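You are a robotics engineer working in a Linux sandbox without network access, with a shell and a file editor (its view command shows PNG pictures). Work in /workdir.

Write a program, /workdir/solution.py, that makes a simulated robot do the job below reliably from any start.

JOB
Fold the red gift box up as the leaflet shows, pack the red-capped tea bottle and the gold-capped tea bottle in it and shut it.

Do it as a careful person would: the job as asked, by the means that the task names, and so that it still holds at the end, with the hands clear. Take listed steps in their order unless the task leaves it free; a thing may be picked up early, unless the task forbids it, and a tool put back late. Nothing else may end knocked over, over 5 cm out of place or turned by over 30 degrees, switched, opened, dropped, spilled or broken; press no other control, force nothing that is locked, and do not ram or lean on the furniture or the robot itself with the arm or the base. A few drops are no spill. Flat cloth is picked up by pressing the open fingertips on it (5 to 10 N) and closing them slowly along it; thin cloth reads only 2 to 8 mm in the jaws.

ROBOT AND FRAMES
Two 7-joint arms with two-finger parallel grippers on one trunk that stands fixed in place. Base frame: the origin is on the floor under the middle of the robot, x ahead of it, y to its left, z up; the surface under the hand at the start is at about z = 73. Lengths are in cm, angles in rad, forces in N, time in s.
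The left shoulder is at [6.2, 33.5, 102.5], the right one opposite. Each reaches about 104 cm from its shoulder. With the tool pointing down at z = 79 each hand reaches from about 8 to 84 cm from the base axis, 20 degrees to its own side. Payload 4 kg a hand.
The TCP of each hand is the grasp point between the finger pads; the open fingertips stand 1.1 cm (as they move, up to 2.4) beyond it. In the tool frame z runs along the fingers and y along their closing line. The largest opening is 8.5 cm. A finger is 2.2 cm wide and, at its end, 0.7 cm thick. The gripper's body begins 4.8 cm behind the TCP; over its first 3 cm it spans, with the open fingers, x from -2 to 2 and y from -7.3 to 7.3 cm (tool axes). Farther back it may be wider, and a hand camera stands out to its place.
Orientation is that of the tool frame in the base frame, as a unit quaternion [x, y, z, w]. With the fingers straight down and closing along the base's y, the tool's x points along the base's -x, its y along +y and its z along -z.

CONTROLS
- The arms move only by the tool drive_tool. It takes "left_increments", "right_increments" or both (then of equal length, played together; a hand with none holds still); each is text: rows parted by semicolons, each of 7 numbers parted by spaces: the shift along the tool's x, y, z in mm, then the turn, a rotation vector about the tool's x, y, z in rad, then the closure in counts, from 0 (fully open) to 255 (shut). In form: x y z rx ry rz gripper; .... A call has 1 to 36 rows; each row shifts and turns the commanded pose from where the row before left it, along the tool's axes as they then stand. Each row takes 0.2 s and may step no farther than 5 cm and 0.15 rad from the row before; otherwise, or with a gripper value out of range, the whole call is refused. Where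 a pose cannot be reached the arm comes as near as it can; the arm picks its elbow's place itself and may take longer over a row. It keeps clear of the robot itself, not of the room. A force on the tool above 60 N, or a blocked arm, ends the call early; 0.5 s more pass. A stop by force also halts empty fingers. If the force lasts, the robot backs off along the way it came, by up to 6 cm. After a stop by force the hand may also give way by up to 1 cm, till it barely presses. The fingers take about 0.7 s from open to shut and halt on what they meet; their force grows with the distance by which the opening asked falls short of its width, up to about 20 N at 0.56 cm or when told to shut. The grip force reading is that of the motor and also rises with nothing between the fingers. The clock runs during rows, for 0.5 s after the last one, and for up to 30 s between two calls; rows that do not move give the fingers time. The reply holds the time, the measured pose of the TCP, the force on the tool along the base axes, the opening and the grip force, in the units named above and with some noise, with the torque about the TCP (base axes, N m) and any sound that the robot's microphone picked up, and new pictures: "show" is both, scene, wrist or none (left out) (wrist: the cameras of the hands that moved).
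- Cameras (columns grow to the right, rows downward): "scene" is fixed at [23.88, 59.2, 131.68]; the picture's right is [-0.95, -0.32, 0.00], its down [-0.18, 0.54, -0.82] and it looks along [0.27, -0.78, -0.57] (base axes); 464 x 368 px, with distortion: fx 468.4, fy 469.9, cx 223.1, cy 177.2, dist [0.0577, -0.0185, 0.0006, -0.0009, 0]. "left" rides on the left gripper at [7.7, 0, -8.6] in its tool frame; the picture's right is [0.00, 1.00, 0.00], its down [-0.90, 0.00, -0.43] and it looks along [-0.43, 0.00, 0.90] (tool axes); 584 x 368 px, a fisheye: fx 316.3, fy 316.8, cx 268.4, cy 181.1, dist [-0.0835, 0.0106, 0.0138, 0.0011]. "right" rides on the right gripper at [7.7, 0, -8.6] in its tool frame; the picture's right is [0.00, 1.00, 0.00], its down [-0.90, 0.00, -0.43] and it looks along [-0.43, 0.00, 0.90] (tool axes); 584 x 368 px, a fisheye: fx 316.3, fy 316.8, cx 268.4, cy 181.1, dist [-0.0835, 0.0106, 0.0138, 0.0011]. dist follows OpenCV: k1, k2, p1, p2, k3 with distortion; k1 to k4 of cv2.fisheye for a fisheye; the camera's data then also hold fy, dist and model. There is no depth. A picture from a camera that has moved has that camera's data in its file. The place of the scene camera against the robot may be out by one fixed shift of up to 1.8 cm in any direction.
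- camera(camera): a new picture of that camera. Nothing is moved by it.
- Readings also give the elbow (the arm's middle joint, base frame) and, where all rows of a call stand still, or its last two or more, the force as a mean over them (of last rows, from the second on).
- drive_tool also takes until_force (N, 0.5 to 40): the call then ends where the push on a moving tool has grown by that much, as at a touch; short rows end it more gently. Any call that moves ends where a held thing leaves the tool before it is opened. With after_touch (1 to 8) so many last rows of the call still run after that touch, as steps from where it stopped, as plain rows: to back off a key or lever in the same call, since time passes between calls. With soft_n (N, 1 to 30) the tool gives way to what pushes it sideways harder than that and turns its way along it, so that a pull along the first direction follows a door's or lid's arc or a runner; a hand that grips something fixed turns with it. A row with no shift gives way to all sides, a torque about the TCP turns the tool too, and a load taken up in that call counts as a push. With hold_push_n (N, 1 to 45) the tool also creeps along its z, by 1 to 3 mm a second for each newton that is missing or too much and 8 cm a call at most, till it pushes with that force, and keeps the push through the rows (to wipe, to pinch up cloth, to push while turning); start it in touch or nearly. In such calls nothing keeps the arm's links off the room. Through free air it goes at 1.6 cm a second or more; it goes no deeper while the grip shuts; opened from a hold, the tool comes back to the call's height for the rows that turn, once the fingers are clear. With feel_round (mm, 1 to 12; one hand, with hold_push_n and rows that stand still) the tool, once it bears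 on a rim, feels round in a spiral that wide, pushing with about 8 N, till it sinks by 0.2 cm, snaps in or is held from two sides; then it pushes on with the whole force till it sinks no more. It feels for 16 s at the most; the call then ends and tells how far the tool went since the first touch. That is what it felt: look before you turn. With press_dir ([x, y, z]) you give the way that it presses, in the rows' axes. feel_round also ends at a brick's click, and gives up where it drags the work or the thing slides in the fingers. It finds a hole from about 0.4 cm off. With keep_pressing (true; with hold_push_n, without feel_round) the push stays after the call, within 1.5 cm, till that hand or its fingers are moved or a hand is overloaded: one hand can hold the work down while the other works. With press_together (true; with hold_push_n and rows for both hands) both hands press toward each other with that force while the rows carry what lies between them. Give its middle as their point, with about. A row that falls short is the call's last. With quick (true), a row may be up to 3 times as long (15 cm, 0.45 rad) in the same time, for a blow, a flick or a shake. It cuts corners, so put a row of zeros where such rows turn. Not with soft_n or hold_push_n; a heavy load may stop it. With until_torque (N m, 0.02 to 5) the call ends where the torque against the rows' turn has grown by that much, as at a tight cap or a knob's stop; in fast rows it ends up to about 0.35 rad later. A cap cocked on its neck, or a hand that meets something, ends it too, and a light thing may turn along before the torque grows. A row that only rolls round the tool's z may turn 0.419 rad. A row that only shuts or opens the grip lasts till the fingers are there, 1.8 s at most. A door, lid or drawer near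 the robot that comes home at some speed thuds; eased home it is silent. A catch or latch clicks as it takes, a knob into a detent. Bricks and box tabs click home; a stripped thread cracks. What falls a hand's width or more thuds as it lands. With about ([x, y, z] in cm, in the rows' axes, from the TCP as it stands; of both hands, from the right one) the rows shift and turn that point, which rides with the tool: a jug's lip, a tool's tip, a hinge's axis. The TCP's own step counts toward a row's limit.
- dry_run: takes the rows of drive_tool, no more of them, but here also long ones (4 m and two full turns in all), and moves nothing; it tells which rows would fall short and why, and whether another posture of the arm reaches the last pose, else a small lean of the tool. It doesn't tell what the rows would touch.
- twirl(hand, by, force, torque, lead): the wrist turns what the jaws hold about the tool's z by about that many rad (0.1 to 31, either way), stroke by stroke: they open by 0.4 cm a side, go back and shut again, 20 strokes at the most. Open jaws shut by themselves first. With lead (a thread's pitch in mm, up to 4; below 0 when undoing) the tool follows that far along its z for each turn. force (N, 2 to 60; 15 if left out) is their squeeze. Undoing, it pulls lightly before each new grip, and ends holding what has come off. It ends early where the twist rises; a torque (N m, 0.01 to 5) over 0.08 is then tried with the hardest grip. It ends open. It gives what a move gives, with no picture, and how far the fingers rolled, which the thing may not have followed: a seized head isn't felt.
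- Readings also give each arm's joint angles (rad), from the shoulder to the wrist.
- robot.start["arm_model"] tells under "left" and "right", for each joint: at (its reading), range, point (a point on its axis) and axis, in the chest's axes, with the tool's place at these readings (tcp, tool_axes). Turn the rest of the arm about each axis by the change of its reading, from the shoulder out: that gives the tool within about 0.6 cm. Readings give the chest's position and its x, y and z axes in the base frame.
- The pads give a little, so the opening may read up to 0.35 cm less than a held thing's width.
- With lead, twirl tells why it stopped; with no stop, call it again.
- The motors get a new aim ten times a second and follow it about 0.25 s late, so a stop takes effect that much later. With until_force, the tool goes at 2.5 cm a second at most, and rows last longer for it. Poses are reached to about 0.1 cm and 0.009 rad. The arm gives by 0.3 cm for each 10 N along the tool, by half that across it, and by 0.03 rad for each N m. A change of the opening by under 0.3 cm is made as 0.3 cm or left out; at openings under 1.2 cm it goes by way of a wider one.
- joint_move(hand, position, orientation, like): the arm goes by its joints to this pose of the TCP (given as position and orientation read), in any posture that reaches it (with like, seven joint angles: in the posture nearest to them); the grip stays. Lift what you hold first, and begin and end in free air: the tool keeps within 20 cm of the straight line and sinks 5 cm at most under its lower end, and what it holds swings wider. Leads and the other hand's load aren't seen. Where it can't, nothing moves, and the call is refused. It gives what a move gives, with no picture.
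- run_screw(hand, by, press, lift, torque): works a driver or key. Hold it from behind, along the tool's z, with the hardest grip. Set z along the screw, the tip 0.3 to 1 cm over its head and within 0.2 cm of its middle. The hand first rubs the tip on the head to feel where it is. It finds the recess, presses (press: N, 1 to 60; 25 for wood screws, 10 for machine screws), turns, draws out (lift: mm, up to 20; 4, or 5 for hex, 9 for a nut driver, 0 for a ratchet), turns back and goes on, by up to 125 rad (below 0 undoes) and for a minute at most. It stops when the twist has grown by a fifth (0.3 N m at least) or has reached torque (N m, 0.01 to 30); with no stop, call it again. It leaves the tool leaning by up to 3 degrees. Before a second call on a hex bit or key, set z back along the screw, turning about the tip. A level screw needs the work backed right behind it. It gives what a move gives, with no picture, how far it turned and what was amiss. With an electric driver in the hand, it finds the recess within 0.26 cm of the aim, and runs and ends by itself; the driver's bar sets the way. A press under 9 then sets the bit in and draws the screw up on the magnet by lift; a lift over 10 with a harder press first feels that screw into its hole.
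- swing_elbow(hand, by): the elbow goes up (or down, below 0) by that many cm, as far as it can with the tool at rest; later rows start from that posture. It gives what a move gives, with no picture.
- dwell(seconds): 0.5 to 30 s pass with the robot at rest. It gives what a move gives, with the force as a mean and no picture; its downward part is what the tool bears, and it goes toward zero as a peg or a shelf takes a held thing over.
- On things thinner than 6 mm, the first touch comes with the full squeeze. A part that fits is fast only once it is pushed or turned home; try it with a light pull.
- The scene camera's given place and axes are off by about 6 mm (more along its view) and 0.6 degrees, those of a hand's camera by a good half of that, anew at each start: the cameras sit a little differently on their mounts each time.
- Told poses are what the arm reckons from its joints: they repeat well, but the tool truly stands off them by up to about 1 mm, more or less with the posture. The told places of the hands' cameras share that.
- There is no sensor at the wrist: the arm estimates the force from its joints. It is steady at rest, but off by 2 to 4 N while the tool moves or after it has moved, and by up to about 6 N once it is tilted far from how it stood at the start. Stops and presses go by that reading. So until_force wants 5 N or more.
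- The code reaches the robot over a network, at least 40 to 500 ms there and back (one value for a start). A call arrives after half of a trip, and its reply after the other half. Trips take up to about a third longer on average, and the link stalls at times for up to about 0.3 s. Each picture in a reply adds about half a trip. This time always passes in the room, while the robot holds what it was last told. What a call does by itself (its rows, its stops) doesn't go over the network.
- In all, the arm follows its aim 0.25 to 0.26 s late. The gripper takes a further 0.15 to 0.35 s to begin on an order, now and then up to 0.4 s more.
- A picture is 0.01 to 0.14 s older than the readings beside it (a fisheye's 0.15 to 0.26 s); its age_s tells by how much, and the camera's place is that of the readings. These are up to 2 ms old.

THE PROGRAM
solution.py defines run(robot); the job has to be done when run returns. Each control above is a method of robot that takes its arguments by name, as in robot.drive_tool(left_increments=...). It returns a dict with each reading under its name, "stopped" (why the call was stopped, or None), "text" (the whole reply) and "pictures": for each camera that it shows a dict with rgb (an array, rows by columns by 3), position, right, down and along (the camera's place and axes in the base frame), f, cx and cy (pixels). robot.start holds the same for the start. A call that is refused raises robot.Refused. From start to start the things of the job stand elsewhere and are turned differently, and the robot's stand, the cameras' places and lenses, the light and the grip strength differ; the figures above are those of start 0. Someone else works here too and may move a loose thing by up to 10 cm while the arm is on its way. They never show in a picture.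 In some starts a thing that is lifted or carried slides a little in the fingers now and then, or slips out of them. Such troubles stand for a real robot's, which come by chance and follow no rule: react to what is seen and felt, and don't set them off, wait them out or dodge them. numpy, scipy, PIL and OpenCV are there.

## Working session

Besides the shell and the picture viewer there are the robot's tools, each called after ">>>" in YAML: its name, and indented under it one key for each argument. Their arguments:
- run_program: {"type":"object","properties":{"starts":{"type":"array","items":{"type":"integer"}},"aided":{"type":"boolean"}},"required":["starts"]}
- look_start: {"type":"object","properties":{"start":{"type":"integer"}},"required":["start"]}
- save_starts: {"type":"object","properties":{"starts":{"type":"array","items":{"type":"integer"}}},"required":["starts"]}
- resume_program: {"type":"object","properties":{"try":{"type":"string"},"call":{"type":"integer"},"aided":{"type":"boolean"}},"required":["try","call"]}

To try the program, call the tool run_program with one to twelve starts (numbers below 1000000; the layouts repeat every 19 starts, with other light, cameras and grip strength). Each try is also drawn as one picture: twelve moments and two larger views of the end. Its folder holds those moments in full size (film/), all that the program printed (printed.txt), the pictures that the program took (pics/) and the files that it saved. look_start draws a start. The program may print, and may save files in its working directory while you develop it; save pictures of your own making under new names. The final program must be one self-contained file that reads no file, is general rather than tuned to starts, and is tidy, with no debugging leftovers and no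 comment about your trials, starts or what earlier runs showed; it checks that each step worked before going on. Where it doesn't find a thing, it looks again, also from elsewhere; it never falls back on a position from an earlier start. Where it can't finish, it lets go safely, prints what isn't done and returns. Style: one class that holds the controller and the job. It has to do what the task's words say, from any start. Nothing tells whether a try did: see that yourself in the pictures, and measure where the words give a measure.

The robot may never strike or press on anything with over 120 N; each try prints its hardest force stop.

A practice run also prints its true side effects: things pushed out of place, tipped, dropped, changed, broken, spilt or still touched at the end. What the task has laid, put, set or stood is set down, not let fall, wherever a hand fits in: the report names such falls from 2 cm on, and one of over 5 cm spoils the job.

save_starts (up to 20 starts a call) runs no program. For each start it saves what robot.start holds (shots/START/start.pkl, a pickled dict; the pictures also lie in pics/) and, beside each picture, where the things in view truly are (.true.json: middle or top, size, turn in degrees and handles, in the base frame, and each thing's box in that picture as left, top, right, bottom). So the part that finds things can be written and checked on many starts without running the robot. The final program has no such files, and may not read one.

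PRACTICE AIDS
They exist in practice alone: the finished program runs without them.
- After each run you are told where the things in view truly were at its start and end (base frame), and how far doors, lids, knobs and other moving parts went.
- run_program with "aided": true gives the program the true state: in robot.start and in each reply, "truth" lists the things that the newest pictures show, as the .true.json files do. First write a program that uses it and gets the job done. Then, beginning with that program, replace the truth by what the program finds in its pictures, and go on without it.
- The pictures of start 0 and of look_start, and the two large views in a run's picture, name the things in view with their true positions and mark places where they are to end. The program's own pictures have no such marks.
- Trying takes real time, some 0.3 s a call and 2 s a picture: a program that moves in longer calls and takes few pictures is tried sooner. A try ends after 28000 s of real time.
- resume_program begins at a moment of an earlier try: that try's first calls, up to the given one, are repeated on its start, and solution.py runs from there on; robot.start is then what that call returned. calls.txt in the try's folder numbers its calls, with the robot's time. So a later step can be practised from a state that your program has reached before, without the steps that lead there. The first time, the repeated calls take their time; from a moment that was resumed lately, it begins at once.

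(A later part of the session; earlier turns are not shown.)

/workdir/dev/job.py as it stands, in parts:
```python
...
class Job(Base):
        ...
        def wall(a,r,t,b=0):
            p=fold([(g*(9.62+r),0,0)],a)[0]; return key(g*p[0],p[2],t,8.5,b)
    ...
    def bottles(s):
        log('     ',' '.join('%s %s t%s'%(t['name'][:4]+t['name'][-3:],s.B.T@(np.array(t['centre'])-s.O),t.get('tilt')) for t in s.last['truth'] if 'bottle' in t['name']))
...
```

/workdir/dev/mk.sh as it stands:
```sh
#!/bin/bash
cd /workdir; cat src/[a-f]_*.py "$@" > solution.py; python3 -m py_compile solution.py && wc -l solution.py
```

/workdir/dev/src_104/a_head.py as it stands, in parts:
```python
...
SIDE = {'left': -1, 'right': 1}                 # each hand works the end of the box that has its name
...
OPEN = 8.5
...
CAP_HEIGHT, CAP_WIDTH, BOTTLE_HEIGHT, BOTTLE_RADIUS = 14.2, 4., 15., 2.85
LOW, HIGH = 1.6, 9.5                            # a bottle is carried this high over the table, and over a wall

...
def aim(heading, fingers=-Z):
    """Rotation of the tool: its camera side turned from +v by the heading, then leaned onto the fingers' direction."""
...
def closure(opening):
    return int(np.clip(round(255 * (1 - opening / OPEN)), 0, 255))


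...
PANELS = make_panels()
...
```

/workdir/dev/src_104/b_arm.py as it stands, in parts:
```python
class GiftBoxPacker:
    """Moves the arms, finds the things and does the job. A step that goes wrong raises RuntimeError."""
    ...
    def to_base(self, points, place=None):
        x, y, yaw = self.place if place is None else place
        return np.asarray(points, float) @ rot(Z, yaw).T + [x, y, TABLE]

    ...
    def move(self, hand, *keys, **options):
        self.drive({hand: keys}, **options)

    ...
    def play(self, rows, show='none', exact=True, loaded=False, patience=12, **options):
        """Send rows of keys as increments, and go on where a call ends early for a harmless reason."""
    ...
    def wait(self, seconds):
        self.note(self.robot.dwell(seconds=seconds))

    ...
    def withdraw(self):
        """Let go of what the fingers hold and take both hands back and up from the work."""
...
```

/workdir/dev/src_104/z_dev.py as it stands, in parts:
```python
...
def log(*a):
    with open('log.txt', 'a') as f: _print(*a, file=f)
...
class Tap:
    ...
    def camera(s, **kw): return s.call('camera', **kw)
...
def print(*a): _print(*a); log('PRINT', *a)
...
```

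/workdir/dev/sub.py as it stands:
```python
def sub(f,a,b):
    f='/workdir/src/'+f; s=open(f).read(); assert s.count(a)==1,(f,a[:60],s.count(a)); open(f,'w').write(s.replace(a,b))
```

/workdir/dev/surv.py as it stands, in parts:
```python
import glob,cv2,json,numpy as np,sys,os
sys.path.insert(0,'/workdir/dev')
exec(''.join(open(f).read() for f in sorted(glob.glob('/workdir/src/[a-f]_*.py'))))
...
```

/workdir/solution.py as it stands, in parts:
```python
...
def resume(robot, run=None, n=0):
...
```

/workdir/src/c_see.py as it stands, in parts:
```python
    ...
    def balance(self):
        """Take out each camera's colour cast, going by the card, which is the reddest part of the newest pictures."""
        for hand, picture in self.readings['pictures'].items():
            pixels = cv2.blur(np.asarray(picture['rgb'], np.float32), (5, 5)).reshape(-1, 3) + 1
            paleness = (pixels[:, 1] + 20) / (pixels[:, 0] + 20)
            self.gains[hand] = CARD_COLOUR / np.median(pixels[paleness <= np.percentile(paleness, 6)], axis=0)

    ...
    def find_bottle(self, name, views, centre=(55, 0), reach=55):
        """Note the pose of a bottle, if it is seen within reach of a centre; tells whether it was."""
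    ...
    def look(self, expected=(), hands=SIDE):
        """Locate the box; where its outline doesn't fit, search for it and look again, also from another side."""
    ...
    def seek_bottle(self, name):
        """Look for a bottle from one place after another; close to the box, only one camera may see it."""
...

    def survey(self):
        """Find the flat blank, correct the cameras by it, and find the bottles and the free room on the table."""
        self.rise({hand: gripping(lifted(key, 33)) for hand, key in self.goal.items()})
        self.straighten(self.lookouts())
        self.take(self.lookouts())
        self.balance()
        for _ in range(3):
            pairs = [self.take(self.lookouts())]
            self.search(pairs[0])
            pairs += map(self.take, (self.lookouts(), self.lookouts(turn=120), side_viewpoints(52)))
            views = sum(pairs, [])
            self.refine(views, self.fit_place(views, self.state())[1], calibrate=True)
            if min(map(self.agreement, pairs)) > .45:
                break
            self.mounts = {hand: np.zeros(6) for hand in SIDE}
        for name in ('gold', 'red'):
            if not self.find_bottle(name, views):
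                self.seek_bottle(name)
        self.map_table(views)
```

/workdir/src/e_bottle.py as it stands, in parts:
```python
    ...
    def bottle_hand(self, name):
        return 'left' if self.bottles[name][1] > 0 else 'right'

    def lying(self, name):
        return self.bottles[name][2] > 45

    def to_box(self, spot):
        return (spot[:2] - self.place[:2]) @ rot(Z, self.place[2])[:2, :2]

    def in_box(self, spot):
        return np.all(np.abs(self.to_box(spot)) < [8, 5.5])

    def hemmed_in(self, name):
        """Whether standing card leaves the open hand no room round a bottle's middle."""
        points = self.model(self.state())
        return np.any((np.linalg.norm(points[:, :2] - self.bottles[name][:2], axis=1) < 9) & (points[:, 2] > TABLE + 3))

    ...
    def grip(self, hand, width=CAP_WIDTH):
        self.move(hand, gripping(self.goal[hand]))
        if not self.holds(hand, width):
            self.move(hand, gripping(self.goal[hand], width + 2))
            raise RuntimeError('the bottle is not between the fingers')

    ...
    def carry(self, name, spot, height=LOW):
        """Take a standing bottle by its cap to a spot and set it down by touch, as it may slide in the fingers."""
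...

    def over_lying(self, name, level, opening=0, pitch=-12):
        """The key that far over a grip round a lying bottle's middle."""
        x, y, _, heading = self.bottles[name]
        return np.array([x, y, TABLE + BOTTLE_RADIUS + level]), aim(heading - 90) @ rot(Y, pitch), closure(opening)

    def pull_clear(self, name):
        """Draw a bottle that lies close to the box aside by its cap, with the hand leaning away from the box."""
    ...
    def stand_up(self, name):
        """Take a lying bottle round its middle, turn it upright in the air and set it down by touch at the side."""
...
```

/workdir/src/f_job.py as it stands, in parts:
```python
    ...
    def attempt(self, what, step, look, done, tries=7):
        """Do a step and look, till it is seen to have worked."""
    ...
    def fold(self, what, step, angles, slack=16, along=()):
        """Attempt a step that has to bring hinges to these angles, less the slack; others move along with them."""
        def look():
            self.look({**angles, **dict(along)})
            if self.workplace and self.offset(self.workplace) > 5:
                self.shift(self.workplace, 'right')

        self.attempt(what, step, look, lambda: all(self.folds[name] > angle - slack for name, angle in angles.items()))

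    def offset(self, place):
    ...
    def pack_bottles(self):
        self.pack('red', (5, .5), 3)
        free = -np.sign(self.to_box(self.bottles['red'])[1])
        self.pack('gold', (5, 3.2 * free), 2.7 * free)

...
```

>>> run_program:
  starts: [1048,1010,813,502,653]
  aided: true

```text
start 1048: the program ran to its end; ended at 250 s after 99 calls; force stops 0; side effects: none; picture: runs/111_start1048/film.png
truly, at the start (base frame, cm): red gift box middle [44.4, 3.2, 73.1], turned -121.0 degrees; red-capped tea bottle middle [58.1, 43.1, 80.3], turned -9.0 degrees; red gift box inside top [44.8, 2.9, 73.3], turned -121.0 degrees; gold-capped tea bottle middle [65.6, -23.6, 80.3], turned -139.0 degrees; gold bottle cap middle [65.6, -23.6, 87.2], turned -139.0 degrees; red bottle cap middle [58.1, 43.1, 87.2], turned -9.0 degrees; red gift box right lid wing middle [55.9, -16.7, 73.1], turned to 0.0 degrees (shut 90.0, open 0.0); red gift box right back ear middle [46.5, -12.5, 73.1], turned to 0.0 degrees (shut 90.0, open 0.0); red gift box back wall middle [53.0, -2.1, 73.1], turned to -0.0 degrees (shut 90.0, open 0.0); red gift box lid middle [61.5, -7.2, 73.1], turned to -0.0 degrees (shut 90.0, open 0.0); red gift box right outer wall middle [37.7, -8.0, 73.1], turned to 0.0 degrees (shut 90.0, open 0.0); red gift box tuck flap middle [69.6, -12.1, 73.1], turned to -0.0 degrees (shut 90.0, open 0.0); red gift box right wall top middle [35.8, -11.1, 73.1], turned to 0.0 degrees (shut 90.0, open 0.0); red gift box left lid wing middle [67.3, 2.1, 73.1], turned to 0.0 degrees (shut 90.0, open 0.0); red gift box left front ear middle [42.4, 18.8, 73.1], turned to -0.0 degrees (shut 90.0, open 0.0); red gift box left back ear middle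 [59.3, 8.5, 73.1], turned to 0.0 degrees (shut 90.0, open 0.0)
truly, at the end (base frame, cm): red gift box middle [44.4, 3.2, 73.1], turned -121.0 degrees; red-capped tea bottle middle [63.7, 44.8, 80.3], turned 1.0 degrees; red gift box inside top [44.8, 2.9, 73.3], turned -121.0 degrees; gold-capped tea bottle middle [65.6, -23.6, 80.3], turned -139.0 degrees; red bottle cap middle [63.7, 44.8, 87.2], turned 1.0 degrees; ice tube cap middle [59.5, 66.5, 73.8], turned -90.0 degrees; ice tube middle [51.0, 66.5, 76.3], turned -90.0 degrees; red gift box left inner wall middle [55.0, 20.5, 73.1], turned to 0.0 degrees (shut 90.0, open 0.0); gold bottle cap middle [65.6, -23.6, 87.2], turned -139.0 degrees; red tasting sign middle [42.0, 67.0, 77.4], turned -90.0 degrees; red gift box left wall top middle [53.1, 17.4, 73.1], turned to 0.0 degrees (shut 90.0, open 0.0); red gift box left outer wall middle [51.2, 14.3, 73.1], turned to 0.0 degrees (shut 90.0, open 0.0); red gift box left front ear middle [42.4, 18.8, 73.1], turned to -0.0 degrees (shut 90.0, open 0.0); tap button middle [36.5, 68.7, 74.8], turned -90.0 degrees; red gift box left back ear middle [59.3, 8.5, 73.1], turned to 0.0 degrees (shut 90.0, open 0.0); dispenser lid middle [58.5, 81.5, 74.6], turned -90.0 degrees
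truly, parts that move: red gift box right lid wing turns from 90 (shut) to 0 (open) degrees: 0 at the start, 0 to 0 on the way, 0 at the end; red gift box right back ear turns from 90 (shut) to 0 (open) degrees: 0 at the start, 0 to 0 on the way, 0 at the end; red gift box back wall turns from 90 (shut) to 0 (open) degrees: -0 at the start, -0 to -0 on the way, -0 at the end; red gift box lid turns from 90 (shut) to 0 (open) degrees: -0 at the start, -0 to -0 on the way, -0 at the end; red gift box right outer wall turns from 90 (shut) to 0 (open) degrees: 0 at the start, 0 to 0 on the way, 0 at the end; red gift box tuck flap turns from 90 (shut) to 0 (open) degrees: -0 at the start, -0 to -0 on the way, -0 at the end; red gift box right wall top turns from 90 (shut) to 0 (open) degrees: 0 at the start, 0 to 0 on the way, 0 at the end; red gift box left lid wing turns from 90 (shut) to 0 (open) degrees: 0 at the start, 0 to 0 on the way, 0 at the end
0.0 0.0 0.1 0.0 0.1 0.0 0.0 0.0 0.0 0.0 0.0 0.0 0.1 0.0

start 1010: the program ran to its end; ended at 291 s after 111 calls; force stops 0; side effects: none; picture: runs/111_start1010/film.png
truly, at the start (base frame, cm): red gift box middle [44.4, 3.2, 73.1], turned -121.0 degrees; red-capped tea bottle middle [58.1, 43.1, 80.3], turned -9.0 degrees; red gift box inside top [44.8, 2.9, 73.3], turned -121.0 degrees; gold-capped tea bottle middle [65.6, -23.6, 80.3], turned -139.0 degrees; red bottle cap middle [58.1, 43.1, 87.2], turned -9.0 degrees; yellow lane tag middle [50.5, -67.7, 75.7], turned -90.0 degrees; tag rack middle [50.5, -76.5, 73.9], turned -90.0 degrees; red gift box left inner wall middle [55.0, 20.5, 73.1], turned to 0.0 degrees (shut 90.0, open 0.0); red gift box left wall top middle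 [53.1, 17.4, 73.1], turned to 0.0 degrees (shut 90.0, open 0.0); red gift box left front ear middle [42.4, 18.8, 73.1], turned to -0.0 degrees (shut 90.0, open 0.0); red gift box left outer wall middle [51.2, 14.3, 73.1], turned to 0.0 degrees (shut 90.0, open 0.0); red gift box left back ear middle [59.3, 8.5, 73.1], turned to 0.0 degrees (shut 90.0, open 0.0); ice tube middle [51.0, 66.5, 76.3], turned -90.0 degrees; red tasting sign middle [42.0, 67.0, 77.4], turned -90.0 degrees; ice tube cap middle [59.5, 66.5, 73.8], turned -90.0 degrees; red gift box front wall middle [35.9, 8.4, 73.1], turned to 0.0 degrees (shut 90.0, open 0.0)
truly, at the end (base frame, cm): red gift box middle [44.4, 3.2, 73.1], turned -121.0 degrees; red-capped tea bottle middle [63.4, 43.1, 80.3], turned -1.0 degrees; red gift box inside top [44.8, 2.9, 73.3], turned -121.0 degrees; gold-capped tea bottle middle [65.6, -23.6, 80.3], turned -139.0 degrees; red bottle cap middle [63.4, 43.1, 87.2], turned -1.0 degrees; ice tube cap middle [59.5, 66.5, 73.8], turned -90.0 degrees; red gift box left inner wall middle [55.0, 20.5, 73.1], turned to 0.0 degrees (shut 90.0, open 0.0); ice tube middle [51.0, 66.5, 76.3], turned -90.0 degrees; gold bottle cap middle [65.6, -23.6, 87.2], turned -139.0 degrees; red gift box left wall top middle [53.1, 17.4, 73.1], turned to 0.0 degrees (shut 90.0, open 0.0); red tasting sign middle [42.0, 67.0, 77.4], turned -90.0 degrees; red gift box left outer wall middle [51.2, 14.3, 73.1], turned to 0.0 degrees (shut 90.0, open 0.0); red gift box left front ear middle [42.4, 18.8, 73.1], turned to -0.0 degrees (shut 90.0, open 0.0); red gift box left back ear middle [59.3, 8.5, 73.1], turned to 0.0 degrees (shut 90.0, open 0.0); tap button middle [36.5, 68.7,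 74.8], turned -90.0 degrees; dispenser lid middle [58.5, 81.5, 74.6], turned -90.0 degrees
truly, parts that move: red gift box left inner wall turns from 90 (shut) to 0 (open) degrees: 0 at the start, 0 to 0 on the way, 0 at the end; red gift box left wall top turns from 90 (shut) to 0 (open) degrees: 0 at the start, 0 to 0 on the way, 0 at the end; red gift box left front ear turns from 90 (shut) to 0 (open) degrees: -0 at the start, -0 to -0 on the way, -0 at the end; red gift box left outer wall turns from 90 (shut) to 0 (open) degrees: 0 at the start, 0 to 0 on the way, 0 at the end; red gift box left back ear turns from 90 (shut) to 0 (open) degrees: 0 at the start, 0 to 0 on the way, 0 at the end; red gift box front wall turns from 90 (shut) to 0 (open) degrees: 0 at the start, 0 to 0 on the way, 0 at the end; red gift box right lid wing turns from 90 (shut) to 0 (open) degrees: 0 at the start, 0 to 0 on the way, 0 at the end
0.0 4.2 0.0 0.0 0.0 0.0 0.0 0.0 0.0 0.0 0.0 0.0 0.0 0.0

start 813: the program ran to its end; ended at 226 s after 99 calls; force stops 0; side effects: none; picture: runs/111_start813/film.png
truly, at the start (base frame, cm): red gift box middle [49.3, -1.0, 73.1], turned -120.0 degrees; red-capped tea bottle middle [52.1, 32.2, 80.3], turned 71.0 degrees; red gift box inside top [49.7, -1.2, 73.3], turned -120.0 degrees; gold-capped tea bottle middle [56.6, -32.2, 80.3], turned 78.0 degrees; red bottle cap middle [52.1, 32.2, 87.2], turned 71.0 degrees; gold bottle cap middle [56.6, -32.2, 87.2], turned 78.0 degrees; red gift box left front ear middle [47.0, 14.6, 73.1], turned to -0.0 degrees (shut 90.0, open 0.0); red gift box left inner wall middle [59.6, 16.5, 73.1], turned to 0.0 degrees (shut 90.0, open 0.0); red gift box left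 wall top middle [57.8, 13.4, 73.1], turned to 0.0 degrees (shut 90.0, open 0.0); red gift box right back ear middle [51.7, -16.7, 73.1], turned to 0.0 degrees (shut 90.0, open 0.0); red gift box left outer wall middle [55.9, 10.2, 73.1], turned to 0.0 degrees (shut 90.0, open 0.0); red gift box right inner wall middle [39.1, -18.5, 73.1], turned to 0.0 degrees (shut 90.0, open 0.0); red gift box right wall top middle [40.9, -15.4, 73.1], turned to 0.0 degrees (shut 90.0, open 0.0); red gift box right lid wing middle [61.1, -20.7, 73.1], turned to 0.0 degrees (shut 90.0, open 0.0); red gift box right outer wall middle [42.8, -12.2, 73.1], turned to 0.0 degrees (shut 90.0, open 0.0); red gift box front wall middle [40.7, 4.1, 73.1], turned to 0.0 degrees (shut 90.0, open 0.0)
truly, at the end (base frame, cm): red gift box middle [49.3, -1.0, 73.1], turned -120.0 degrees; red-capped tea bottle middle [65.0, 44.1, 80.3], turned 73.0 degrees; red gift box inside top [49.7, -1.2, 73.3], turned -120.0 degrees; gold-capped tea bottle middle [56.6, -32.2, 80.3], turned 78.0 degrees; red bottle cap middle [65.0, 44.1, 87.2], turned 73.0 degrees; gold bottle cap middle [56.6, -32.2, 87.2], turned 78.0 degrees; ice tube cap middle [64.5, 61.5, 73.8], turned -90.0 degrees; ice tube middle [56.0, 61.5, 76.3], turned -90.0 degrees; red tasting sign middle [47.0, 62.0, 77.4], turned -90.0 degrees; red gift box left inner wall middle [59.6, 16.5, 73.1], turned to 0.0 degrees (shut 90.0, open 0.0); tap button middle [41.5, 63.7, 74.8], turned -90.0 degrees; red gift box left wall top middle [57.8, 13.4, 73.1], turned to 0.0 degrees (shut 90.0, open 0.0); dispenser lid middle [63.5, 76.5, 74.6], turned -90.0 degrees; drying board middle [44.0, 70.5, 74.2], turned -90.0 degrees; tap collar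 middle [41.8, 70.0, 74.5], turned -90.0 degrees; red gift box left front ear middle [47.0, 14.6, 73.1], turned to -0.0 degrees (shut 90.0, open 0.0)
truly, parts that move: red gift box left front ear turns from 90 (shut) to 0 (open) degrees: -0 at the start, -0 to -0 on the way, -0 at the end; red gift box left inner wall turns from 90 (shut) to 0 (open) degrees: 0 at the start, 0 to 0 on the way, 0 at the end; red gift box left wall top turns from 90 (shut) to 0 (open) degrees: 0 at the start, 0 to 0 on the way, 0 at the end; red gift box right back ear turns from 90 (shut) to 0 (open) degrees: 0 at the start, 0 to 0 on the way, 0 at the end; red gift box left outer wall turns from 90 (shut) to 0 (open) degrees: 0 at the start, 0 to 0 on the way, 0 at the end; red gift box right inner wall turns from 90 (shut) to 0 (open) degrees: 0 at the start, 0 to 0 on the way, 0 at the end; red gift box right wall top turns from 90 (shut) to 0 (open) degrees: 0 at the start, 0 to 0 on the way, 0 at the end; red gift box right lid wing turns from 90 (shut) to 0 (open) degrees: 0 at the start, 0 to 0 on the way, 0 at the end
0.0 0.0 0.0 0.0 0.0 0.0 0.0 4.0t15 0.0 0.0 0.0 0.0 0.0 5.2t5

start 502: the program ran to its end; ended at 263 s after 99 calls; force stops 0; side effects: none; picture: runs/111_start502/film.png
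truly, at the start (base frame, cm): red gift box middle [40.4, 4.7, 73.1], turned -124.0 degrees; red-capped tea bottle middle [49.7, 31.6, 80.3], turned -123.0 degrees; red gift box inside top [40.7, 4.5, 73.3], turned -124.0 degrees; gold-capped tea bottle middle [38.1, -32.8, 80.3], turned 96.0 degrees; red bottle cap middle [49.7, 31.6, 87.2], turned -123.0 degrees; gold bottle cap middle [38.1, -32.8, 87.2], turned 96.0 degrees; red gift box left inner wall middle [51.9, 21.5, 73.1], turned to 0.0 degrees (shut 90.0, open 0.0); red gift box left wall top middle [49.8, 18.5, 73.1], turned to 0.0 degrees (shut 90.0, open 0.0); red gift box left front ear middle [39.2, 20.5, 73.1], turned to -0.0 degrees (shut 90.0, open 0.0); red gift box left outer wall middle [47.8, 15.5, 73.1], turned to 0.0 degrees (shut 90.0, open 0.0); red gift box right lid wing middle [50.7, -15.7, 73.1], turned to 0.0 degrees (shut 90.0, open 0.0); red gift box lid middle [56.8, -6.6, 73.1], turned to -0.0 degrees (shut 90.0, open 0.0); red gift box right back ear middle [41.6, -11.0, 73.1], turned to 0.0 degrees (shut 90.0, open 0.0); red gift box tuck flap middle [64.7, -11.9, 73.1], turned to -0.0 degrees (shut 90.0, open 0.0); red gift box back wall middle [48.7, -1.0, 73.1], turned to -0.0 degrees (shut 90.0, open 0.0); red gift box left back ear middle [55.5, 9.3, 73.1], turned to 0.0 degrees (shut 90.0, open 0.0)
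truly, at the end (base frame, cm): red gift box middle [40.4, 4.7, 73.1], turned -124.0 degrees; red-capped tea bottle middle [63.2, 42.8, 80.3], turned -120.0 degrees; red gift box inside top [40.7, 4.5, 73.3], turned -124.0 degrees; gold-capped tea bottle middle [38.1, -32.8, 80.3], turned 96.0 degrees; red bottle cap middle [63.2, 42.8, 87.2], turned -120.0 degrees; gold bottle cap middle [38.1, -32.8, 87.2], turned 96.0 degrees; ice tube cap middle [54.5, 61.5, 73.8], turned -90.0 degrees; ice tube middle [46.0, 61.5, 76.3], turned -90.0 degrees; red gift box left inner wall middle [51.9, 21.5, 73.1], turned to 0.0 degrees (shut 90.0, open 0.0); red gift box left wall top middle [49.8, 18.5, 73.1], turned to 0.0 degrees (shut 90.0, open 0.0); red tasting sign middle [37.0, 62.0, 77.4], turned -90.0 degrees; red gift box left outer wall middle [47.8, 15.5, 73.1], turned to 0.0 degrees (shut 90.0, open 0.0); red gift box left front ear middle [39.2, 20.5, 73.1], turned to -0.0 degrees (shut 90.0, open 0.0); red gift box left back ear middle [55.5, 9.3, 73.1], turned to 0.0 degrees (shut 90.0, open 0.0); dispenser lid middle [53.5, 76.5, 74.6], turned -90.0 degrees; tap button middle [31.5, 63.7, 74.8], turned -90.0 degrees
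truly, parts that move: red gift box left inner wall turns from 90 (shut) to 0 (open) degrees: 0 at the start, 0 to 0 on the way, 0 at the end; red gift box left wall top turns from 90 (shut) to 0 (open) degrees: 0 at the start, 0 to 0 on the way, 0 at the end; red gift box left front ear turns from 90 (shut) to 0 (open) degrees: -0 at the start, -0 to -0 on the way, -0 at the end; red gift box left outer wall turns from 90 (shut) to 0 (open) degrees: 0 at the start, 0 to 0 on the way, 0 at the end; red gift box right lid wing turns from 90 (shut) to 0 (open) degrees: 0 at the start, 0 to 0 on the way, 0 at the end; red gift box lid turns from 90 (shut) to 0 (open) degrees: -0 at the start, -0 to -0 on the way, -0 at the end; red gift box right back ear turns from 90 (shut) to 0 (open) degrees: 0 at the start, 0 to 0 on the way, 0 at the end; red gift box tuck flap turns from 90 (shut) to 0 (open) degrees: -0 at the start, -0 to -0 on the way, -0 at the end
0.0 0.0 0.0 0.0 0.0 0.0 0.0 0.0 0.0 0.0 0.0 0.0 0.0 0.0

start 653: the program ran to its end; ended at 75 s after 38 calls; force stops 0; side effects: none; picture: runs/111_start653/film.png
truly, at the start (base frame, cm): red gift box middle [44.2, 6.7, 73.1], turned -89.0 degrees; red-capped tea bottle middle [60.7, 25.6, 80.3], turned 123.0 degrees; red gift box inside top [44.6, 6.7, 73.3], turned -89.0 degrees; gold-capped tea bottle middle [71.3, -30.5, 80.3], turned 16.0 degrees; red bottle cap middle [60.7, 25.6, 87.2], turned 123.0 degrees; yellow lane tag middle [50.5, -67.7, 75.7], turned -90.0 degrees; red gift box left back ear middle [53.9, 19.2, 73.1], turned to 0.0 degrees (shut 90.0, open 0.0); red gift box left outer wall middle [43.9, 19.7, 73.1], turned to 0.0 degrees (shut 90.0, open 0.0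); red gift box left wall top middle [43.8, 23.3, 73.1], turned to 0.0 degrees (shut 90.0, open 0.0); red gift box left inner wall middle [43.7, 27.0, 73.1], turned to 0.0 degrees (shut 90.0, open 0.0); tag rack middle [50.5, -76.5, 73.9], turned -90.0 degrees; red gift box back wall middle [54.3, 6.9, 73.1], turned to -0.0 degrees (shut 90.0, open 0.0); red gift box left lid wing middle [64.0, 18.2, 73.1], turned to 0.0 degrees (shut 90.0, open 0.0); red gift box left front ear middle [34.0, 18.7, 73.1], turned to -0.0 degrees (shut 90.0, open 0.0); red gift box lid middle [64.2, 7.2, 73.1], turned to -0.0 degrees (shut 90.0, open 0.0); red gift box front wall middle [34.2, 6.4, 73.1], turned to 0.0 degrees (shut 90.0, open 0.0)
truly, at the end (base frame, cm): red gift box middle [44.2, 6.7, 73.1], turned -89.0 degrees; red-capped tea bottle middle [63.3, 33.4, 75.8], turned 177.0 degrees; red gift box inside top [44.6, 6.7, 73.3], turned -89.0 degrees; gold-capped tea bottle middle [71.3, -30.5, 80.3], turned 16.0 degrees; red bottle cap middle [62.8, 26.6, 75.7], turned 177.0 degrees; red gift box left lid wing middle [64.0, 18.2, 73.1], turned to 0.0 degrees (shut 90.0, open 0.0); gold bottle cap middle [71.3, -30.5, 87.2], turned 16.0 degrees; red gift box left back ear middle [53.9, 19.2, 73.1], turned to 0.0 degrees (shut 90.0, open 0.0); red gift box left inner wall middle [43.7, 27.0, 73.1], turned to 0.0 degrees (shut 90.0, open 0.0); red gift box left wall top middle [43.8, 23.3, 73.1], turned to 0.0 degrees (shut 90.0, open 0.0); red gift box left outer wall middle [43.9, 19.7, 73.1], turned to 0.0 degrees (shut 90.0, open 0.0); red gift box lid middle [64.2, 7.2, 73.1], turned to -0.0 degrees (shut 90.0, open 0.0); ice tube cap middle [59.5, 66.5, 73.8],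 turned -90.0 degrees; ice tube middle [51.0, 66.5, 76.3], turned -90.0 degrees; red gift box back wall middle [54.3, 6.9, 73.1], turned to -0.0 degrees (shut 90.0, open 0.0); red gift box tuck flap middle [73.7, 7.4, 73.1], turned to -0.0 degrees (shut 90.0, open 0.0)
truly, parts that move: red gift box left back ear turns from 90 (shut) to 0 (open) degrees: 0 at the start, 0 to 0 on the way, 0 at the end; red gift box left outer wall turns from 90 (shut) to 0 (open) degrees: 0 at the start, 0 to 0 on the way, 0 at the end; red gift box left wall top turns from 90 (shut) to 0 (open) degrees: 0 at the start, 0 to 0 on the way, 0 at the end; red gift box left inner wall turns from 90 (shut) to 0 (open) degrees: 0 at the start, 0 to 0 on the way, 0 at the end; red gift box back wall turns from 90 (shut) to 0 (open) degrees: -0 at the start, -0 to -0 on the way, -0 at the end; red gift box left lid wing turns from 90 (shut) to 0 (open) degrees: 0 at the start, 0 to 0 on the way, 0 at the end; red gift box left front ear turns from 90 (shut) to 0 (open) degrees: -0 at the start, -0 to -0 on the way, -0 at the end; red gift box lid turns from 90 (shut) to 0 (open) degrees: -0 at the start, -0 to -0 on the way, -0 at the end
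0.0 OUT row 7  toppled
```

```bash
cd /workdir; grep -B2 -A3 "left the tool" runs/111_start653/log.txt | cut -c1-130; for r in 039_start5 060_start436 063_start502; do echo == $r; grep -B2 -A1 thud runs/$r/log.txt | cut -c1-150; done
```

```text
[35 70s] run:1447 L(-73.1 17.0 4.8) F(1 -3 1) o5.52 | 
[36 72s] run:1449 L(-66.1 17.2 14.3) F(-2 -1 2) o4.16 J4=2.39 | red@63.2,38.8,80.6 t23
   ! stopped in row 7 (left hand): the held thing left the tool; the commanded pose is now the measured one
[37 74s] run:1456 L(-66.1 16.1 14.7) F(-2 -1 1) J4=2.39 | red@63.0,33.5,75.8 t90
[38 75s] run:1456 L(-66.1 16.1 28.7) F(0 -2 0) J4=2.34 | red@63.3,33.4,75.8 t90
PRINT 0.0 OUT row 7  toppled
== 039_start5
[35 569s] front R(-5.9 -7.6 5.6) F(1 0 0) | @53.5,8.1,-107
   ! the left wrist leant on something, up to 51 N
   ! heard: thud
   ! hardest press of base, trunk or arm so far: 68 N
== 060_start436
[365 1004s] set_down:1053 R(4.7 0.8 15.7) F(-1 0 1) o6.04 | @51.2,-2.1,-93 t43 Rtop=93 gol@51.8,-6.6,82.8 t25
[366 1005s] set_down:1054 R(5.1 0.6 22.1) F(-0 0 1) o6.01 | @51.6,-1.8,-102 Lwing=92 gol@52.5,-1.5,76.1 t90
   ! heard: thud
[367 1008s] rise:336 L(-17.6 -4.3 31.5) F(0 -0 -0) R(17.5 2.4 32.4) F(-1 3 -1) | 
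== 063_start502
[35 96s] knock:1331 R(27.2 51.5 13.1) F(-1 -1 -2) | 
[36 100s] knock:1331 R(29.3 41.7 13.2) F(-1 1 -3) | gol@59.8,-34.2,75.9 t90
   ! heard: thud
[37 102s] knock:1331 R(29.3 41.6 27.6) F(-3 -1 -3) | gol@61.1,-32.0,75.8 t90
--
[48 136s] withdraw:361 L(-29.6 -8.9 37.8) F(2 -0 -4) R(18.4 42.4 13.7) F(-1 0 -1) o5.92 J6=2.07 | gol@52.5,-46.6,75.8 t90
   ! right hand out of reach, approached as far as the arm can: row 8 (row 8: joint 6 at its end (1 is at the shoulder); short by 0.8 cm and 0.0 rad)
   ! heard: thud
[49 137s] withdraw:361 L(-29.6 -8.9 37.8) F(2 0 -1) R(18.6 42.4 14.2) F(-1 -0 0) o5.92 J6=2.03 | 
```

```bash
cd /workdir; cat > /tmp/e.py <<'E'
import sys; sys.path.insert(0,'/workdir/dev')
from sub import sub
sub('a_head.py','LOW, HIGH = 1.6, 9.5 ','LOW, HIGH = 1.6, 8.  ')
E
python3 /tmp/e.py; grep -n camera runs/105_start1025/calls.txt; cat > /tmp/r.py <<'E'
from PIL import Image
DROPS = [(-12.5, 1), (-11, 1), (-10, 1), (-9, 1), (-8, 1), (-6.5, 1), (-4, 1), (0, 1)]
@guarded
def run(robot):
    s = resume(robot, None, 0)
    s.attempt = lambda *a, **k: GiftBoxPacker.attempt(s, *a, **k)
    s.folds.update({n: 90 for n in PANELS if n not in ('bottom', 'lid')}); s.folds['lid'] = -62
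    keep = s.readings; s.readings = {'pictures': {h: {'rgb': np.array(Image.open('/workdir/runs/105_start1025/pics/009_%s.png' % h).convert('RGB'))} for h in SIDE}}; s.balance(); s.readings = keep
    N = 'red'; T = s.robot.true
    def see():
        if not s.find_bottle(N, s.look(), s.place, 20): s.seek_bottle(N); s.look()
    s.look(); s.seek_bottle('gold'); s.seek_bottle('red'); s.look()
    for u, _ in DROPS:
        for _ in range(6):
            beside = s.to_base([-15, -.5, 0])[:2]
            if not s.lying(N) and np.linalg.norm(s.bottles[N][:2] - beside) < 1: break
            try:
                if s.lying(N): s.pull_clear(N) if s.hemmed_in(N) and not s.in_box(s.bottles[N]) else s.stand_up(N)
                else: s.carry(N, beside, HIGH if s.in_box(s.bottles[N]) else LOW)
            except RuntimeError as e: log('TROUBLE', e); s.withdraw()
            see()
        else: raise RuntimeError('stuck')
        key = lambda uu, l, o: (s.to_base([uu, -.5, 14.9 + l]), aim(-90), closure(o))
        s.move('left', key(-15, 12, OPEN), key(-15, 0, OPEN), still=1); s.grip('left')
        rows = [key(-15, l, 0) for l in (2, 4, 6, 8)]
        us = [x for x in np.arange(u - 25, 5, 2.5) if x > -15]
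        rows += [key(x, 8, 0 if x < u + .1 else 5) for x in us]
        s.play({'left': rows}); s.wait(2); s.robot.camera(camera='scene'); s.withdraw()
        t = T['red-capped tea bottle']
        log('DROP', u, 'true', s.to_box(np.array(t['centre'])), t['centre'][2], 'tilt', t['tilt'])
        see(); log('SEEN', s.to_box(s.bottles[N]), s.bottles[N][2:])
E
dev/mk.sh src/z_dev.py src/r.py /tmp/r.py; ls runs/105_start1025/pics | head -12 | tr '\n' ' '; sed -n 345,375p runs/105_start1025/calls.txt | tr '\n' ';'
```

```text
384:384 1018.1 s camera
395:395 1043.3 s camera
420:420 1099.6 s camera
431:431 1124.6 s camera
1460 solution.py
000_left.json 000_left.png 000_right.json 000_right.png 000_scene.json 000_scene.png 009_left.json 009_left.png 009_right.json 009_right.png 014_left.json 014_left.png 345 920.0 s drive_tool;346 926.8 s dwell;347 930.6 s drive_tool;348 932.0 s drive_tool;349 933.2 s drive_tool;350 936.1 s drive_tool;351 937.5 s joint_move;352 938.6 s joint_move;353 939.9 s drive_tool;354 944.0 s drive_tool;355 945.9 s drive_tool;356 947.9 s drive_tool;357 949.6 s drive_tool;358 951.6 s drive_tool;359 958.1 s drive_tool;360 964.9 s dwell;361 965.9 s drive_tool;362 968.7 s drive_tool;363 970.2 s drive_tool;364 971.7 s drive_tool;365 975.3 s drive_tool;366 979.8 s joint_move;367 981.6 s joint_move;368 982.8 s drive_tool;369 986.5 s drive_tool;370 988.6 s drive_tool;371 991.2 s drive_tool;372 995.2 s drive_tool;373 996.5 s drive_tool;374 999.1 s drive_tool;375 1000.5 s drive_tool;
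```

>>> resume_program:
  try: "105_start1025"
  call: 380
  aided: true

```text
start 1025: the program ran to its end; ended at 1276 s after 82 calls; force stops 0; side effects: gift tea was dropped, not set down; gift tea/cap was dropped, not set down; picture: runs/112_start1025/film.png
truly, at the start (base frame, cm): red gift box middle [43.7, 0.8, 73.1], turned -102.0 degrees; red-capped tea bottle middle [46.2, 36.8, 80.3], turned 89.0 degrees; red gift box inside top [44.1, 0.7, 73.3], turned -102.0 degrees; gold-capped tea bottle middle [38.7, -36.0, 80.3], turned 55.0 degrees; red bottle cap middle [46.2, 36.8, 87.2], turned 89.0 degrees; gold bottle cap middle [38.7, -36.0, 87.2], turned 55.0 degrees; red gift box left inner wall middle [47.8, 20.7, 73.1], turned to 0.0 degrees (shut 90.0, open 0.0); red gift box left wall top middle [47.1, 17.1, 73.1], turned to 0.0 degrees (shut 90.0, open 0.0); red gift box left outer wall middle [46.3, 13.5, 73.1], turned to 0.0 degrees (shut 90.0, open 0.0); red gift box left back ear middle [55.9, 10.8, 73.1], turned to 0.0 degrees (shut 90.0, open 0.0); red gift box right back ear middle [50.9, -13.3, 73.1], turned to 0.0 degrees (shut 90.0, open 0.0); red gift box right inner wall middle [39.6, -19.1, 73.1], turned to 0.0 degrees (shut 90.0, open 0.0); red gift box left front ear middle [36.5, 14.8, 73.1], turned to -0.0 degrees (shut 90.0, open 0.0); red gift box right wall top middle [40.3, -15.6, 73.1], turned to 0.0 degrees (shut 90.0, open 0.0); red gift box right outer wall middle [41.1, -12.0, 73.1], turned to 0.0 degrees (shut 90.0, open 0.0); red gift box right lid wing middle [61.1, -14.1, 73.1], turned to 0.0 degrees (shut 90.0, open 0.0)
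truly, at the end (base frame, cm): red gift box middle [50.9, -0.1, 73.1], turned -90.0 degrees; red-capped tea bottle middle [51.9, -1.2, 76.1], turned 0.0 degrees; gold-capped tea bottle middle [62.8, -45.0, 80.3], turned 54.0 degrees; red gift box right lid wing middle [63.0, -8.7, 84.8], turned to 88.0 degrees (shut 90.0, open 0.0); red gift box left wall top middle [50.8, 9.2, 79.9], turned to 87.0 degrees (shut 90.0, open 0.0); red gift box right wall top middle [51.0, -9.5, 79.9], turned to 89.3 degrees (shut 90.0, open 0.0); red gift box left lid wing middle [62.9, 8.6, 84.7], turned to 86.1 degrees (shut 90.0, open 0.0); red gift box tuck flap middle [69.0, 0.0, 87.8], turned to 82.9 degrees (shut 90.0, open 0.0); red gift box left outer wall middle [50.8, 9.5, 76.5], turned to 89.6 degrees (shut 90.0, open 0.0); red gift box left inner wall middle [50.8, 8.8, 76.6], turned to 92.4 degrees (shut 90.0, open 0.0); red gift box right outer wall middle [51.0, -9.8, 76.5], turned to 89.6 degrees (shut 90.0, open 0.0); red gift box right inner wall middle [51.0, -9.1, 76.6], turned to 90.1 degrees (shut 90.0, open 0.0); red gift box left back ear middle [54.6, 9.2, 76.4], turned to 89.6 degrees (shut 90.0, open 0.0); red gift box lid middle [63.8, -0.1, 82.4], turned to -66.0 degrees (shut 90.0, open 0.0); red bottle cap middle [52.0, -8.1, 76.0], turned -1.0 degrees; gold bottle cap middle [62.8, -45.0, 87.2], turned 54.0 degrees
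truly, parts that move: red gift box left inner wall turns from 90 (shut) to 0 (open) degrees: 0 at the start, 0 to 154.6 on the way, 92.4 at the end; red gift box left wall top turns from 90 (shut) to 0 (open) degrees: 0 at the start, 0 to 88.2 on the way, 87 at the end; red gift box left outer wall turns from 90 (shut) to 0 (open) degrees: 0 at the start, 0 to 90.5 on the way, 89.6 at the end; red gift box left back ear turns from 90 (shut) to 0 (open) degrees: 0 at the start, -0.1 to 148.4 on the way, 89.6 at the end; red gift box right back ear turns from 90 (shut) to 0 (open) degrees: 0 at the start, -0.2 to 146.9 on the way, 89.6 at the end; red gift box right inner wall turns from 90 (shut) to 0 (open) degrees: 0 at the start, 0 to 154.6 on the way, 90.1 at the end; red gift box left front ear turns from 90 (shut) to 0 (open) degrees: -0 at the start, -0 to 151.1 on the way, 89.6 at the end; red gift box right wall top turns from 90 (shut) to 0 (open) degrees: 0 at the start, 0 to 92 on the way, 89.3 at the end
CRASH RuntimeError('stuck')
```

```bash
cd /workdir; d=$(ls -d runs/1[01]*_start1025 | tail -1); echo $d; grep -E "DROP|SEEN|TROUBLE|PRINT|Error|END|   ! [^ts]" $d/log.txt | cut -c1-130
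```

```text
runs/112_start1025
   ! heard: thud
DROP -12.5 true [1.25 0.27] 76.2 tilt 90
SEEN [-2.35  0.13] [90. 90.]
TROUBLE the fingers do not get round the bottle
TROUBLE the bottle is not as it was seen
TROUBLE the fingers do not get round the bottle
TROUBLE the fingers do not get round the bottle
TROUBLE the fingers do not get round the bottle
TROUBLE the bottle is not as it was seen
    else: raise RuntimeError('stuck')
RuntimeError: stuck
```

```bash
cd /workdir; cat > /tmp/e.py <<'E'
import sys; sys.path.insert(0,'/workdir/dev')
from sub import sub
sub('e_bottle.py','''    def over_lying(self''','''    def roll_aside(self, name):
        """Push a bottle that lies amid the box up to the nearer long wall."""
        way = np.copysign(1, self.to_box(self.bottles[name])[1])

        def at(v, height):
            return self.key([0, way * v, height], aim(90))

        self.move('right', at(-4.5, 22), at(-4.5, 9))
        self.move('right', at(-4.5, 2.4), step=.5, until_force=8)
        if self.readings['stopped']:
            raise RuntimeError('the fingers do not get down beside the bottle')
        self.move('right', at(-.7, 2.4), at(-1.5, 2.4), step=.5)
        self.move('right', at(-1.5, 14))

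    def over_lying(self''')
sub('f_job.py','''        def look():
            if not self.find_bottle(name, self.look(), self.place, 20):
                self.seek_bottle(name)
                self.look()

        self.attempt(f'pack the {name}-capped bottle', step, look,
''','''        self.attempt(f'pack the {name}-capped bottle', step, lambda: self.look_with_bottle(name),
''')
sub('f_job.py','''        free = -np.sign(''','''        self.attempt('make room for the second bottle', lambda: self.roll_aside('red'),
                     lambda: self.look_with_bottle('red'), lambda: abs(self.to_box(self.bottles['red'])[1]) > 1.7)
        free = -np.sign(''')
sub('c_see.py','''    def survey(self):''','''    def look_with_bottle(self, name):
        if not self.find_bottle(name, self.look(), self.place, 20):
            self.seek_bottle(name)
            self.look()

    def survey(self):''')
E
grep -q roll_aside src/e_bottle.py || python3 /tmp/e.py
cat > /tmp/r.py <<'E'
from PIL import Image
@guarded
def run(robot):
    s = resume(robot, None, 0)
    s.attempt = lambda *a, **k: GiftBoxPacker.attempt(s, *a, **k)
    s.folds.update({n: 90 for n in PANELS if n not in ('bottom', 'lid')}); s.folds['lid'] = -62
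    keep = s.readings; s.readings = {'pictures': {h: {'rgb': np.array(Image.open('/workdir/runs/105_start1025/pics/009_%s.png' % h).convert('RGB'))} for h in SIDE}}; s.balance(); s.readings = keep
    T = s.robot.true
    N, u = open('/tmp/drop.txt').read().split(); u = float(u)
    s.look(); s.seek_bottle('gold'); s.seek_bottle('red'); s.look()
    hand = s.bottle_hand(N); sd = SIDE[hand]; u0, v0 = s.to_box(np.array(T[N + '-capped tea bottle']['centre']))
    key = lambda uu, l, o: (s.to_base([-sd * uu, v0 + (uu + abs(u0)) / 15, 14.9 + l]), aim(-90), closure(o))
    u0 = -abs(u0)
    s.move(hand, key(u0, 12, OPEN), key(u0, 0, OPEN), still=1); s.grip(hand)
    rows = [key(u0, l, 0) for l in (2, 4, 6, 8)]
    rows += [key(x, 8, 0) for x in np.linspace(u0, u, 5)[1:]] + [key(u, 8, 5)]
    s.play({hand: rows}); s.wait(2); s.robot.camera(camera='scene'); s.withdraw()
    t = T[N + '-capped tea bottle']
    print('DROP', u, 'true', s.to_box(np.array(t['centre'])), t['centre'][2], 'tilt', t['tilt'])
    s.look_with_bottle(N); print('SEEN', s.to_box(s.bottles[N]), s.bottles[N][2:])
    s.pack_bottles()
    print('END', *[(s.to_box(np.array(T[n + '-capped tea bottle']['centre'])), T[n + '-capped tea bottle']['centre'][2]) for n in ('red', 'gold')])
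E
echo red -8.5 > /tmp/drop.txt; cp /tmp/r.py dev/r_drop.py
cat > dev/drop.sh <<'E'
#!/bin/bash
cd /workdir; sed "s#open('/tmp/drop.txt').read()#'$1 $2'#" dev/r_drop.py > /tmp/r.py; dev/mk.sh src/z_dev.py src/r.py /tmp/r.py
E
chmod +x dev/drop.sh; dev/drop.sh red -8
```

```text
1467 solution.py
```

>>> resume_program:
  try: "105_start1025"
  call: 380
  aided: true

```text
start 1025: the program ran to its end; ended at 1166 s after 73 calls; force stops 0; side effects: gift tea/cap was dropped, not set down; picture: runs/113_start1025/film.png
truly, at the start (base frame, cm): red gift box middle [43.7, 0.8, 73.1], turned -102.0 degrees; red-capped tea bottle middle [46.2, 36.8, 80.3], turned 89.0 degrees; red gift box inside top [44.1, 0.7, 73.3], turned -102.0 degrees; gold-capped tea bottle middle [38.7, -36.0, 80.3], turned 55.0 degrees; red bottle cap middle [46.2, 36.8, 87.2], turned 89.0 degrees; gold bottle cap middle [38.7, -36.0, 87.2], turned 55.0 degrees; red gift box left inner wall middle [47.8, 20.7, 73.1], turned to 0.0 degrees (shut 90.0, open 0.0); red gift box left wall top middle [47.1, 17.1, 73.1], turned to 0.0 degrees (shut 90.0, open 0.0); red gift box left outer wall middle [46.3, 13.5, 73.1], turned to 0.0 degrees (shut 90.0, open 0.0); red gift box left back ear middle [55.9, 10.8, 73.1], turned to 0.0 degrees (shut 90.0, open 0.0); red gift box right back ear middle [50.9, -13.3, 73.1], turned to 0.0 degrees (shut 90.0, open 0.0); red gift box right inner wall middle [39.6, -19.1, 73.1], turned to 0.0 degrees (shut 90.0, open 0.0); red gift box left front ear middle [36.5, 14.8, 73.1], turned to -0.0 degrees (shut 90.0, open 0.0); red gift box right wall top middle [40.3, -15.6, 73.1], turned to 0.0 degrees (shut 90.0, open 0.0); red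 gift box right outer wall middle [41.1, -12.0, 73.1], turned to 0.0 degrees (shut 90.0, open 0.0); red gift box right lid wing middle [61.1, -14.1, 73.1], turned to 0.0 degrees (shut 90.0, open 0.0)
truly, at the end (base frame, cm): red gift box middle [50.6, -0.7, 73.1], turned -89.0 degrees; red-capped tea bottle middle [53.8, -1.8, 76.1], turned 0.0 degrees; red gift box inside top [51.0, -0.7, 73.3], turned -89.0 degrees; gold-capped tea bottle middle [48.2, -0.6, 76.1], turned 2.0 degrees; red gift box right lid wing middle [62.1, -9.1, 85.3], turned to 88.0 degrees (shut 90.0, open 0.0); red gift box left wall top middle [50.4, 8.6, 79.9], turned to 87.0 degrees (shut 90.0, open 0.0); red gift box left lid wing middle [61.8, 8.2, 85.3], turned to 86.0 degrees (shut 90.0, open 0.0); red gift box right wall top middle [50.8, -10.1, 79.9], turned to 89.1 degrees (shut 90.0, open 0.0); red gift box tuck flap middle [67.6, -0.4, 88.9], turned to 82.9 degrees (shut 90.0, open 0.0); red gift box left outer wall middle [50.4, 8.9, 76.5], turned to 89.6 degrees (shut 90.0, open 0.0); red gift box left inner wall middle [50.4, 8.2, 76.6], turned to 92.4 degrees (shut 90.0, open 0.0); red gift box right outer wall middle [50.8, -10.4, 76.5], turned to 89.6 degrees (shut 90.0, open 0.0); red gift box right inner wall middle [50.8, -9.7, 76.6], turned to 90.6 degrees (shut 90.0, open 0.0); red gift box lid middle [63.1, -0.5, 83.0], turned to -60.7 degrees (shut 90.0, open 0.0); gold bottle cap middle [48.0, 6.2, 76.2], turned 2.0 degrees; red gift box left back ear middle [54.1, 8.6, 76.4], turned to 89.6 degrees (shut 90.0, open 0.0)
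truly, parts that move: red gift box left inner wall turns from 90 (shut) to 0 (open) degrees: 0 at the start, 0 to 92.4 on the way, 92.4 at the end; red gift box left wall top turns from 90 (shut) to 0 (open) degrees: 0 at the start, 0 to 87.1 on the way, 87 at the end; red gift box left outer wall turns from 90 (shut) to 0 (open) degrees: 0 at the start, 0 to 89.6 on the way, 89.6 at the end; red gift box left back ear turns from 90 (shut) to 0 (open) degrees: 0 at the start, 0 to 89.6 on the way, 89.6 at the end; red gift box right back ear turns from 90 (shut) to 0 (open) degrees: 0 at the start, 0 to 89.6 on the way, 89.6 at the end; red gift box right inner wall turns from 90 (shut) to 0 (open) degrees: 0 at the start, 0 to 90.6 on the way, 90.6 at the end; red gift box left front ear turns from 90 (shut) to 0 (open) degrees: -0 at the start, -0 to 89.6 on the way, 89.6 at the end; red gift box right wall top turns from 90 (shut) to 0 (open) degrees: 0 at the start, 0 to 90.4 on the way, 89.1 at the end
DROP -8.0 true [-7.28 -0.03] 87.2 tilt 6
SEEN [1.15 0.68] [ 90.  268.2]
END (array([1.24, 3.3 ]), 76.1) (array([-0.07, -2.28]), 76.1)
```

```bash
cd /workdir; grep -E "roll_aside" runs/113_start1025/log.txt | cut -c1-130; dev/drop.sh gold -8
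```

```text
[30 1069s] roll_aside:1176 R(-0.1 -4.5 9.0) F(2 1 0) | 
[31 1072s] roll_aside:1177 R(-0.0 -4.5 2.4) F(-1 2 1) | 
[32 1075s] roll_aside:1180 R(-0.0 -1.5 2.4) F(3 2 -2) | red@53.7,-1.8,76.1 t90
[33 1077s] roll_aside:1181 R(-0.0 -1.4 13.9) F(-0 2 0) | 
1467 solution.py
```

>>> resume_program:
  try: "105_start1025"
  call: 416
  aided: true

```text
start 1025: the program ran to its end; ended at 1149 s after 29 calls; force stops 0; side effects: none; picture: runs/114_start1025/film.png
truly, at the start (base frame, cm): red gift box middle [43.7, 0.8, 73.1], turned -102.0 degrees; red-capped tea bottle middle [46.2, 36.8, 80.3], turned 89.0 degrees; red gift box inside top [44.1, 0.7, 73.3], turned -102.0 degrees; gold-capped tea bottle middle [38.7, -36.0, 80.3], turned 55.0 degrees; red bottle cap middle [46.2, 36.8, 87.2], turned 89.0 degrees; gold bottle cap middle [38.7, -36.0, 87.2], turned 55.0 degrees; red gift box left inner wall middle [47.8, 20.7, 73.1], turned to 0.0 degrees (shut 90.0, open 0.0); red gift box left wall top middle [47.1, 17.1, 73.1], turned to 0.0 degrees (shut 90.0, open 0.0); red gift box left outer wall middle [46.3, 13.5, 73.1], turned to 0.0 degrees (shut 90.0, open 0.0); red gift box left back ear middle [55.9, 10.8, 73.1], turned to 0.0 degrees (shut 90.0, open 0.0); red gift box right back ear middle [50.9, -13.3, 73.1], turned to 0.0 degrees (shut 90.0, open 0.0); red gift box right inner wall middle [39.6, -19.1, 73.1], turned to 0.0 degrees (shut 90.0, open 0.0); red gift box left front ear middle [36.5, 14.8, 73.1], turned to -0.0 degrees (shut 90.0, open 0.0); red gift box right wall top middle [40.3, -15.6, 73.1], turned to 0.0 degrees (shut 90.0, open 0.0); red gift box right outer wall middle [41.1, -12.0, 73.1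], turned to 0.0 degrees (shut 90.0, open 0.0); red gift box right lid wing middle [61.1, -14.1, 73.1], turned to 0.0 degrees (shut 90.0, open 0.0)
truly, at the end (base frame, cm): red gift box middle [50.7, -0.1, 73.1], turned -89.0 degrees; red-capped tea bottle middle [53.4, -0.2, 76.1], turned -2.0 degrees; red gift box inside top [51.1, -0.1, 73.3], turned -89.0 degrees; gold-capped tea bottle middle [47.7, 1.0, 76.1], turned -1.0 degrees; red gift box right lid wing middle [62.1, -8.6, 85.3], turned to 88.1 degrees (shut 90.0, open 0.0); red gift box left wall top middle [50.6, 9.2, 79.9], turned to 86.5 degrees (shut 90.0, open 0.0); red gift box left lid wing middle [62.0, 8.6, 85.3], turned to 86.1 degrees (shut 90.0, open 0.0); red gift box right wall top middle [50.8, -9.5, 79.9], turned to 90.3 degrees (shut 90.0, open 0.0); red gift box tuck flap middle [67.7, 0.0, 89.0], turned to 82.9 degrees (shut 90.0, open 0.0); red gift box left outer wall middle [50.6, 9.5, 76.5], turned to 89.6 degrees (shut 90.0, open 0.0); red gift box left inner wall middle [50.6, 8.8, 76.6], turned to 93.5 degrees (shut 90.0, open 0.0); gold bottle cap middle [47.7, 7.8, 76.1], turned -1.0 degrees; red gift box right outer wall middle [50.8, -9.8, 76.5], turned to 89.6 degrees (shut 90.0, open 0.0); red gift box right inner wall middle [50.8, -9.1, 76.5], turned to 89.1 degrees (shut 90.0, open 0.0); red gift box lid middle [63.2, 0.0, 83.0], turned to -60.7 degrees (shut 90.0, open 0.0); red bottle cap middle [53.5, 6.6, 76.0], turned -2.0 degrees
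truly, parts that move: red gift box left inner wall turns from 90 (shut) to 0 (open) degrees: 0 at the start, 0 to 93.5 on the way, 93.5 at the end; red gift box left wall top turns from 90 (shut) to 0 (open) degrees: 0 at the start, 0 to 87.1 on the way, 86.5 at the end; red gift box left outer wall turns from 90 (shut) to 0 (open) degrees: 0 at the start, 0 to 89.6 on the way, 89.6 at the end; red gift box left back ear turns from 90 (shut) to 0 (open) degrees: 0 at the start, 0 to 0 on the way, 0 at the end; red gift box right back ear turns from 90 (shut) to 0 (open) degrees: 0 at the start, 0 to 89.6 on the way, 89.6 at the end; red gift box right inner wall turns from 90 (shut) to 0 (open) degrees: 0 at the start, 0 to 89.1 on the way, 89.1 at the end; red gift box left front ear turns from 90 (shut) to 0 (open) degrees: -0 at the start, -0 to 89.6 on the way, 89.6 at the end; red gift box right wall top turns from 90 (shut) to 0 (open) degrees: 0 at the start, 0 to 90.4 on the way, 90.3 at the end
DROP -8.0 true [ 7.3  -3.73] 87.1 tilt 7
SEEN [-1.25 -3.19] [90.  87.6]
END (array([0.24, 2.83]), 76.1) (array([-1.01, -2.86]), 76.1)
```

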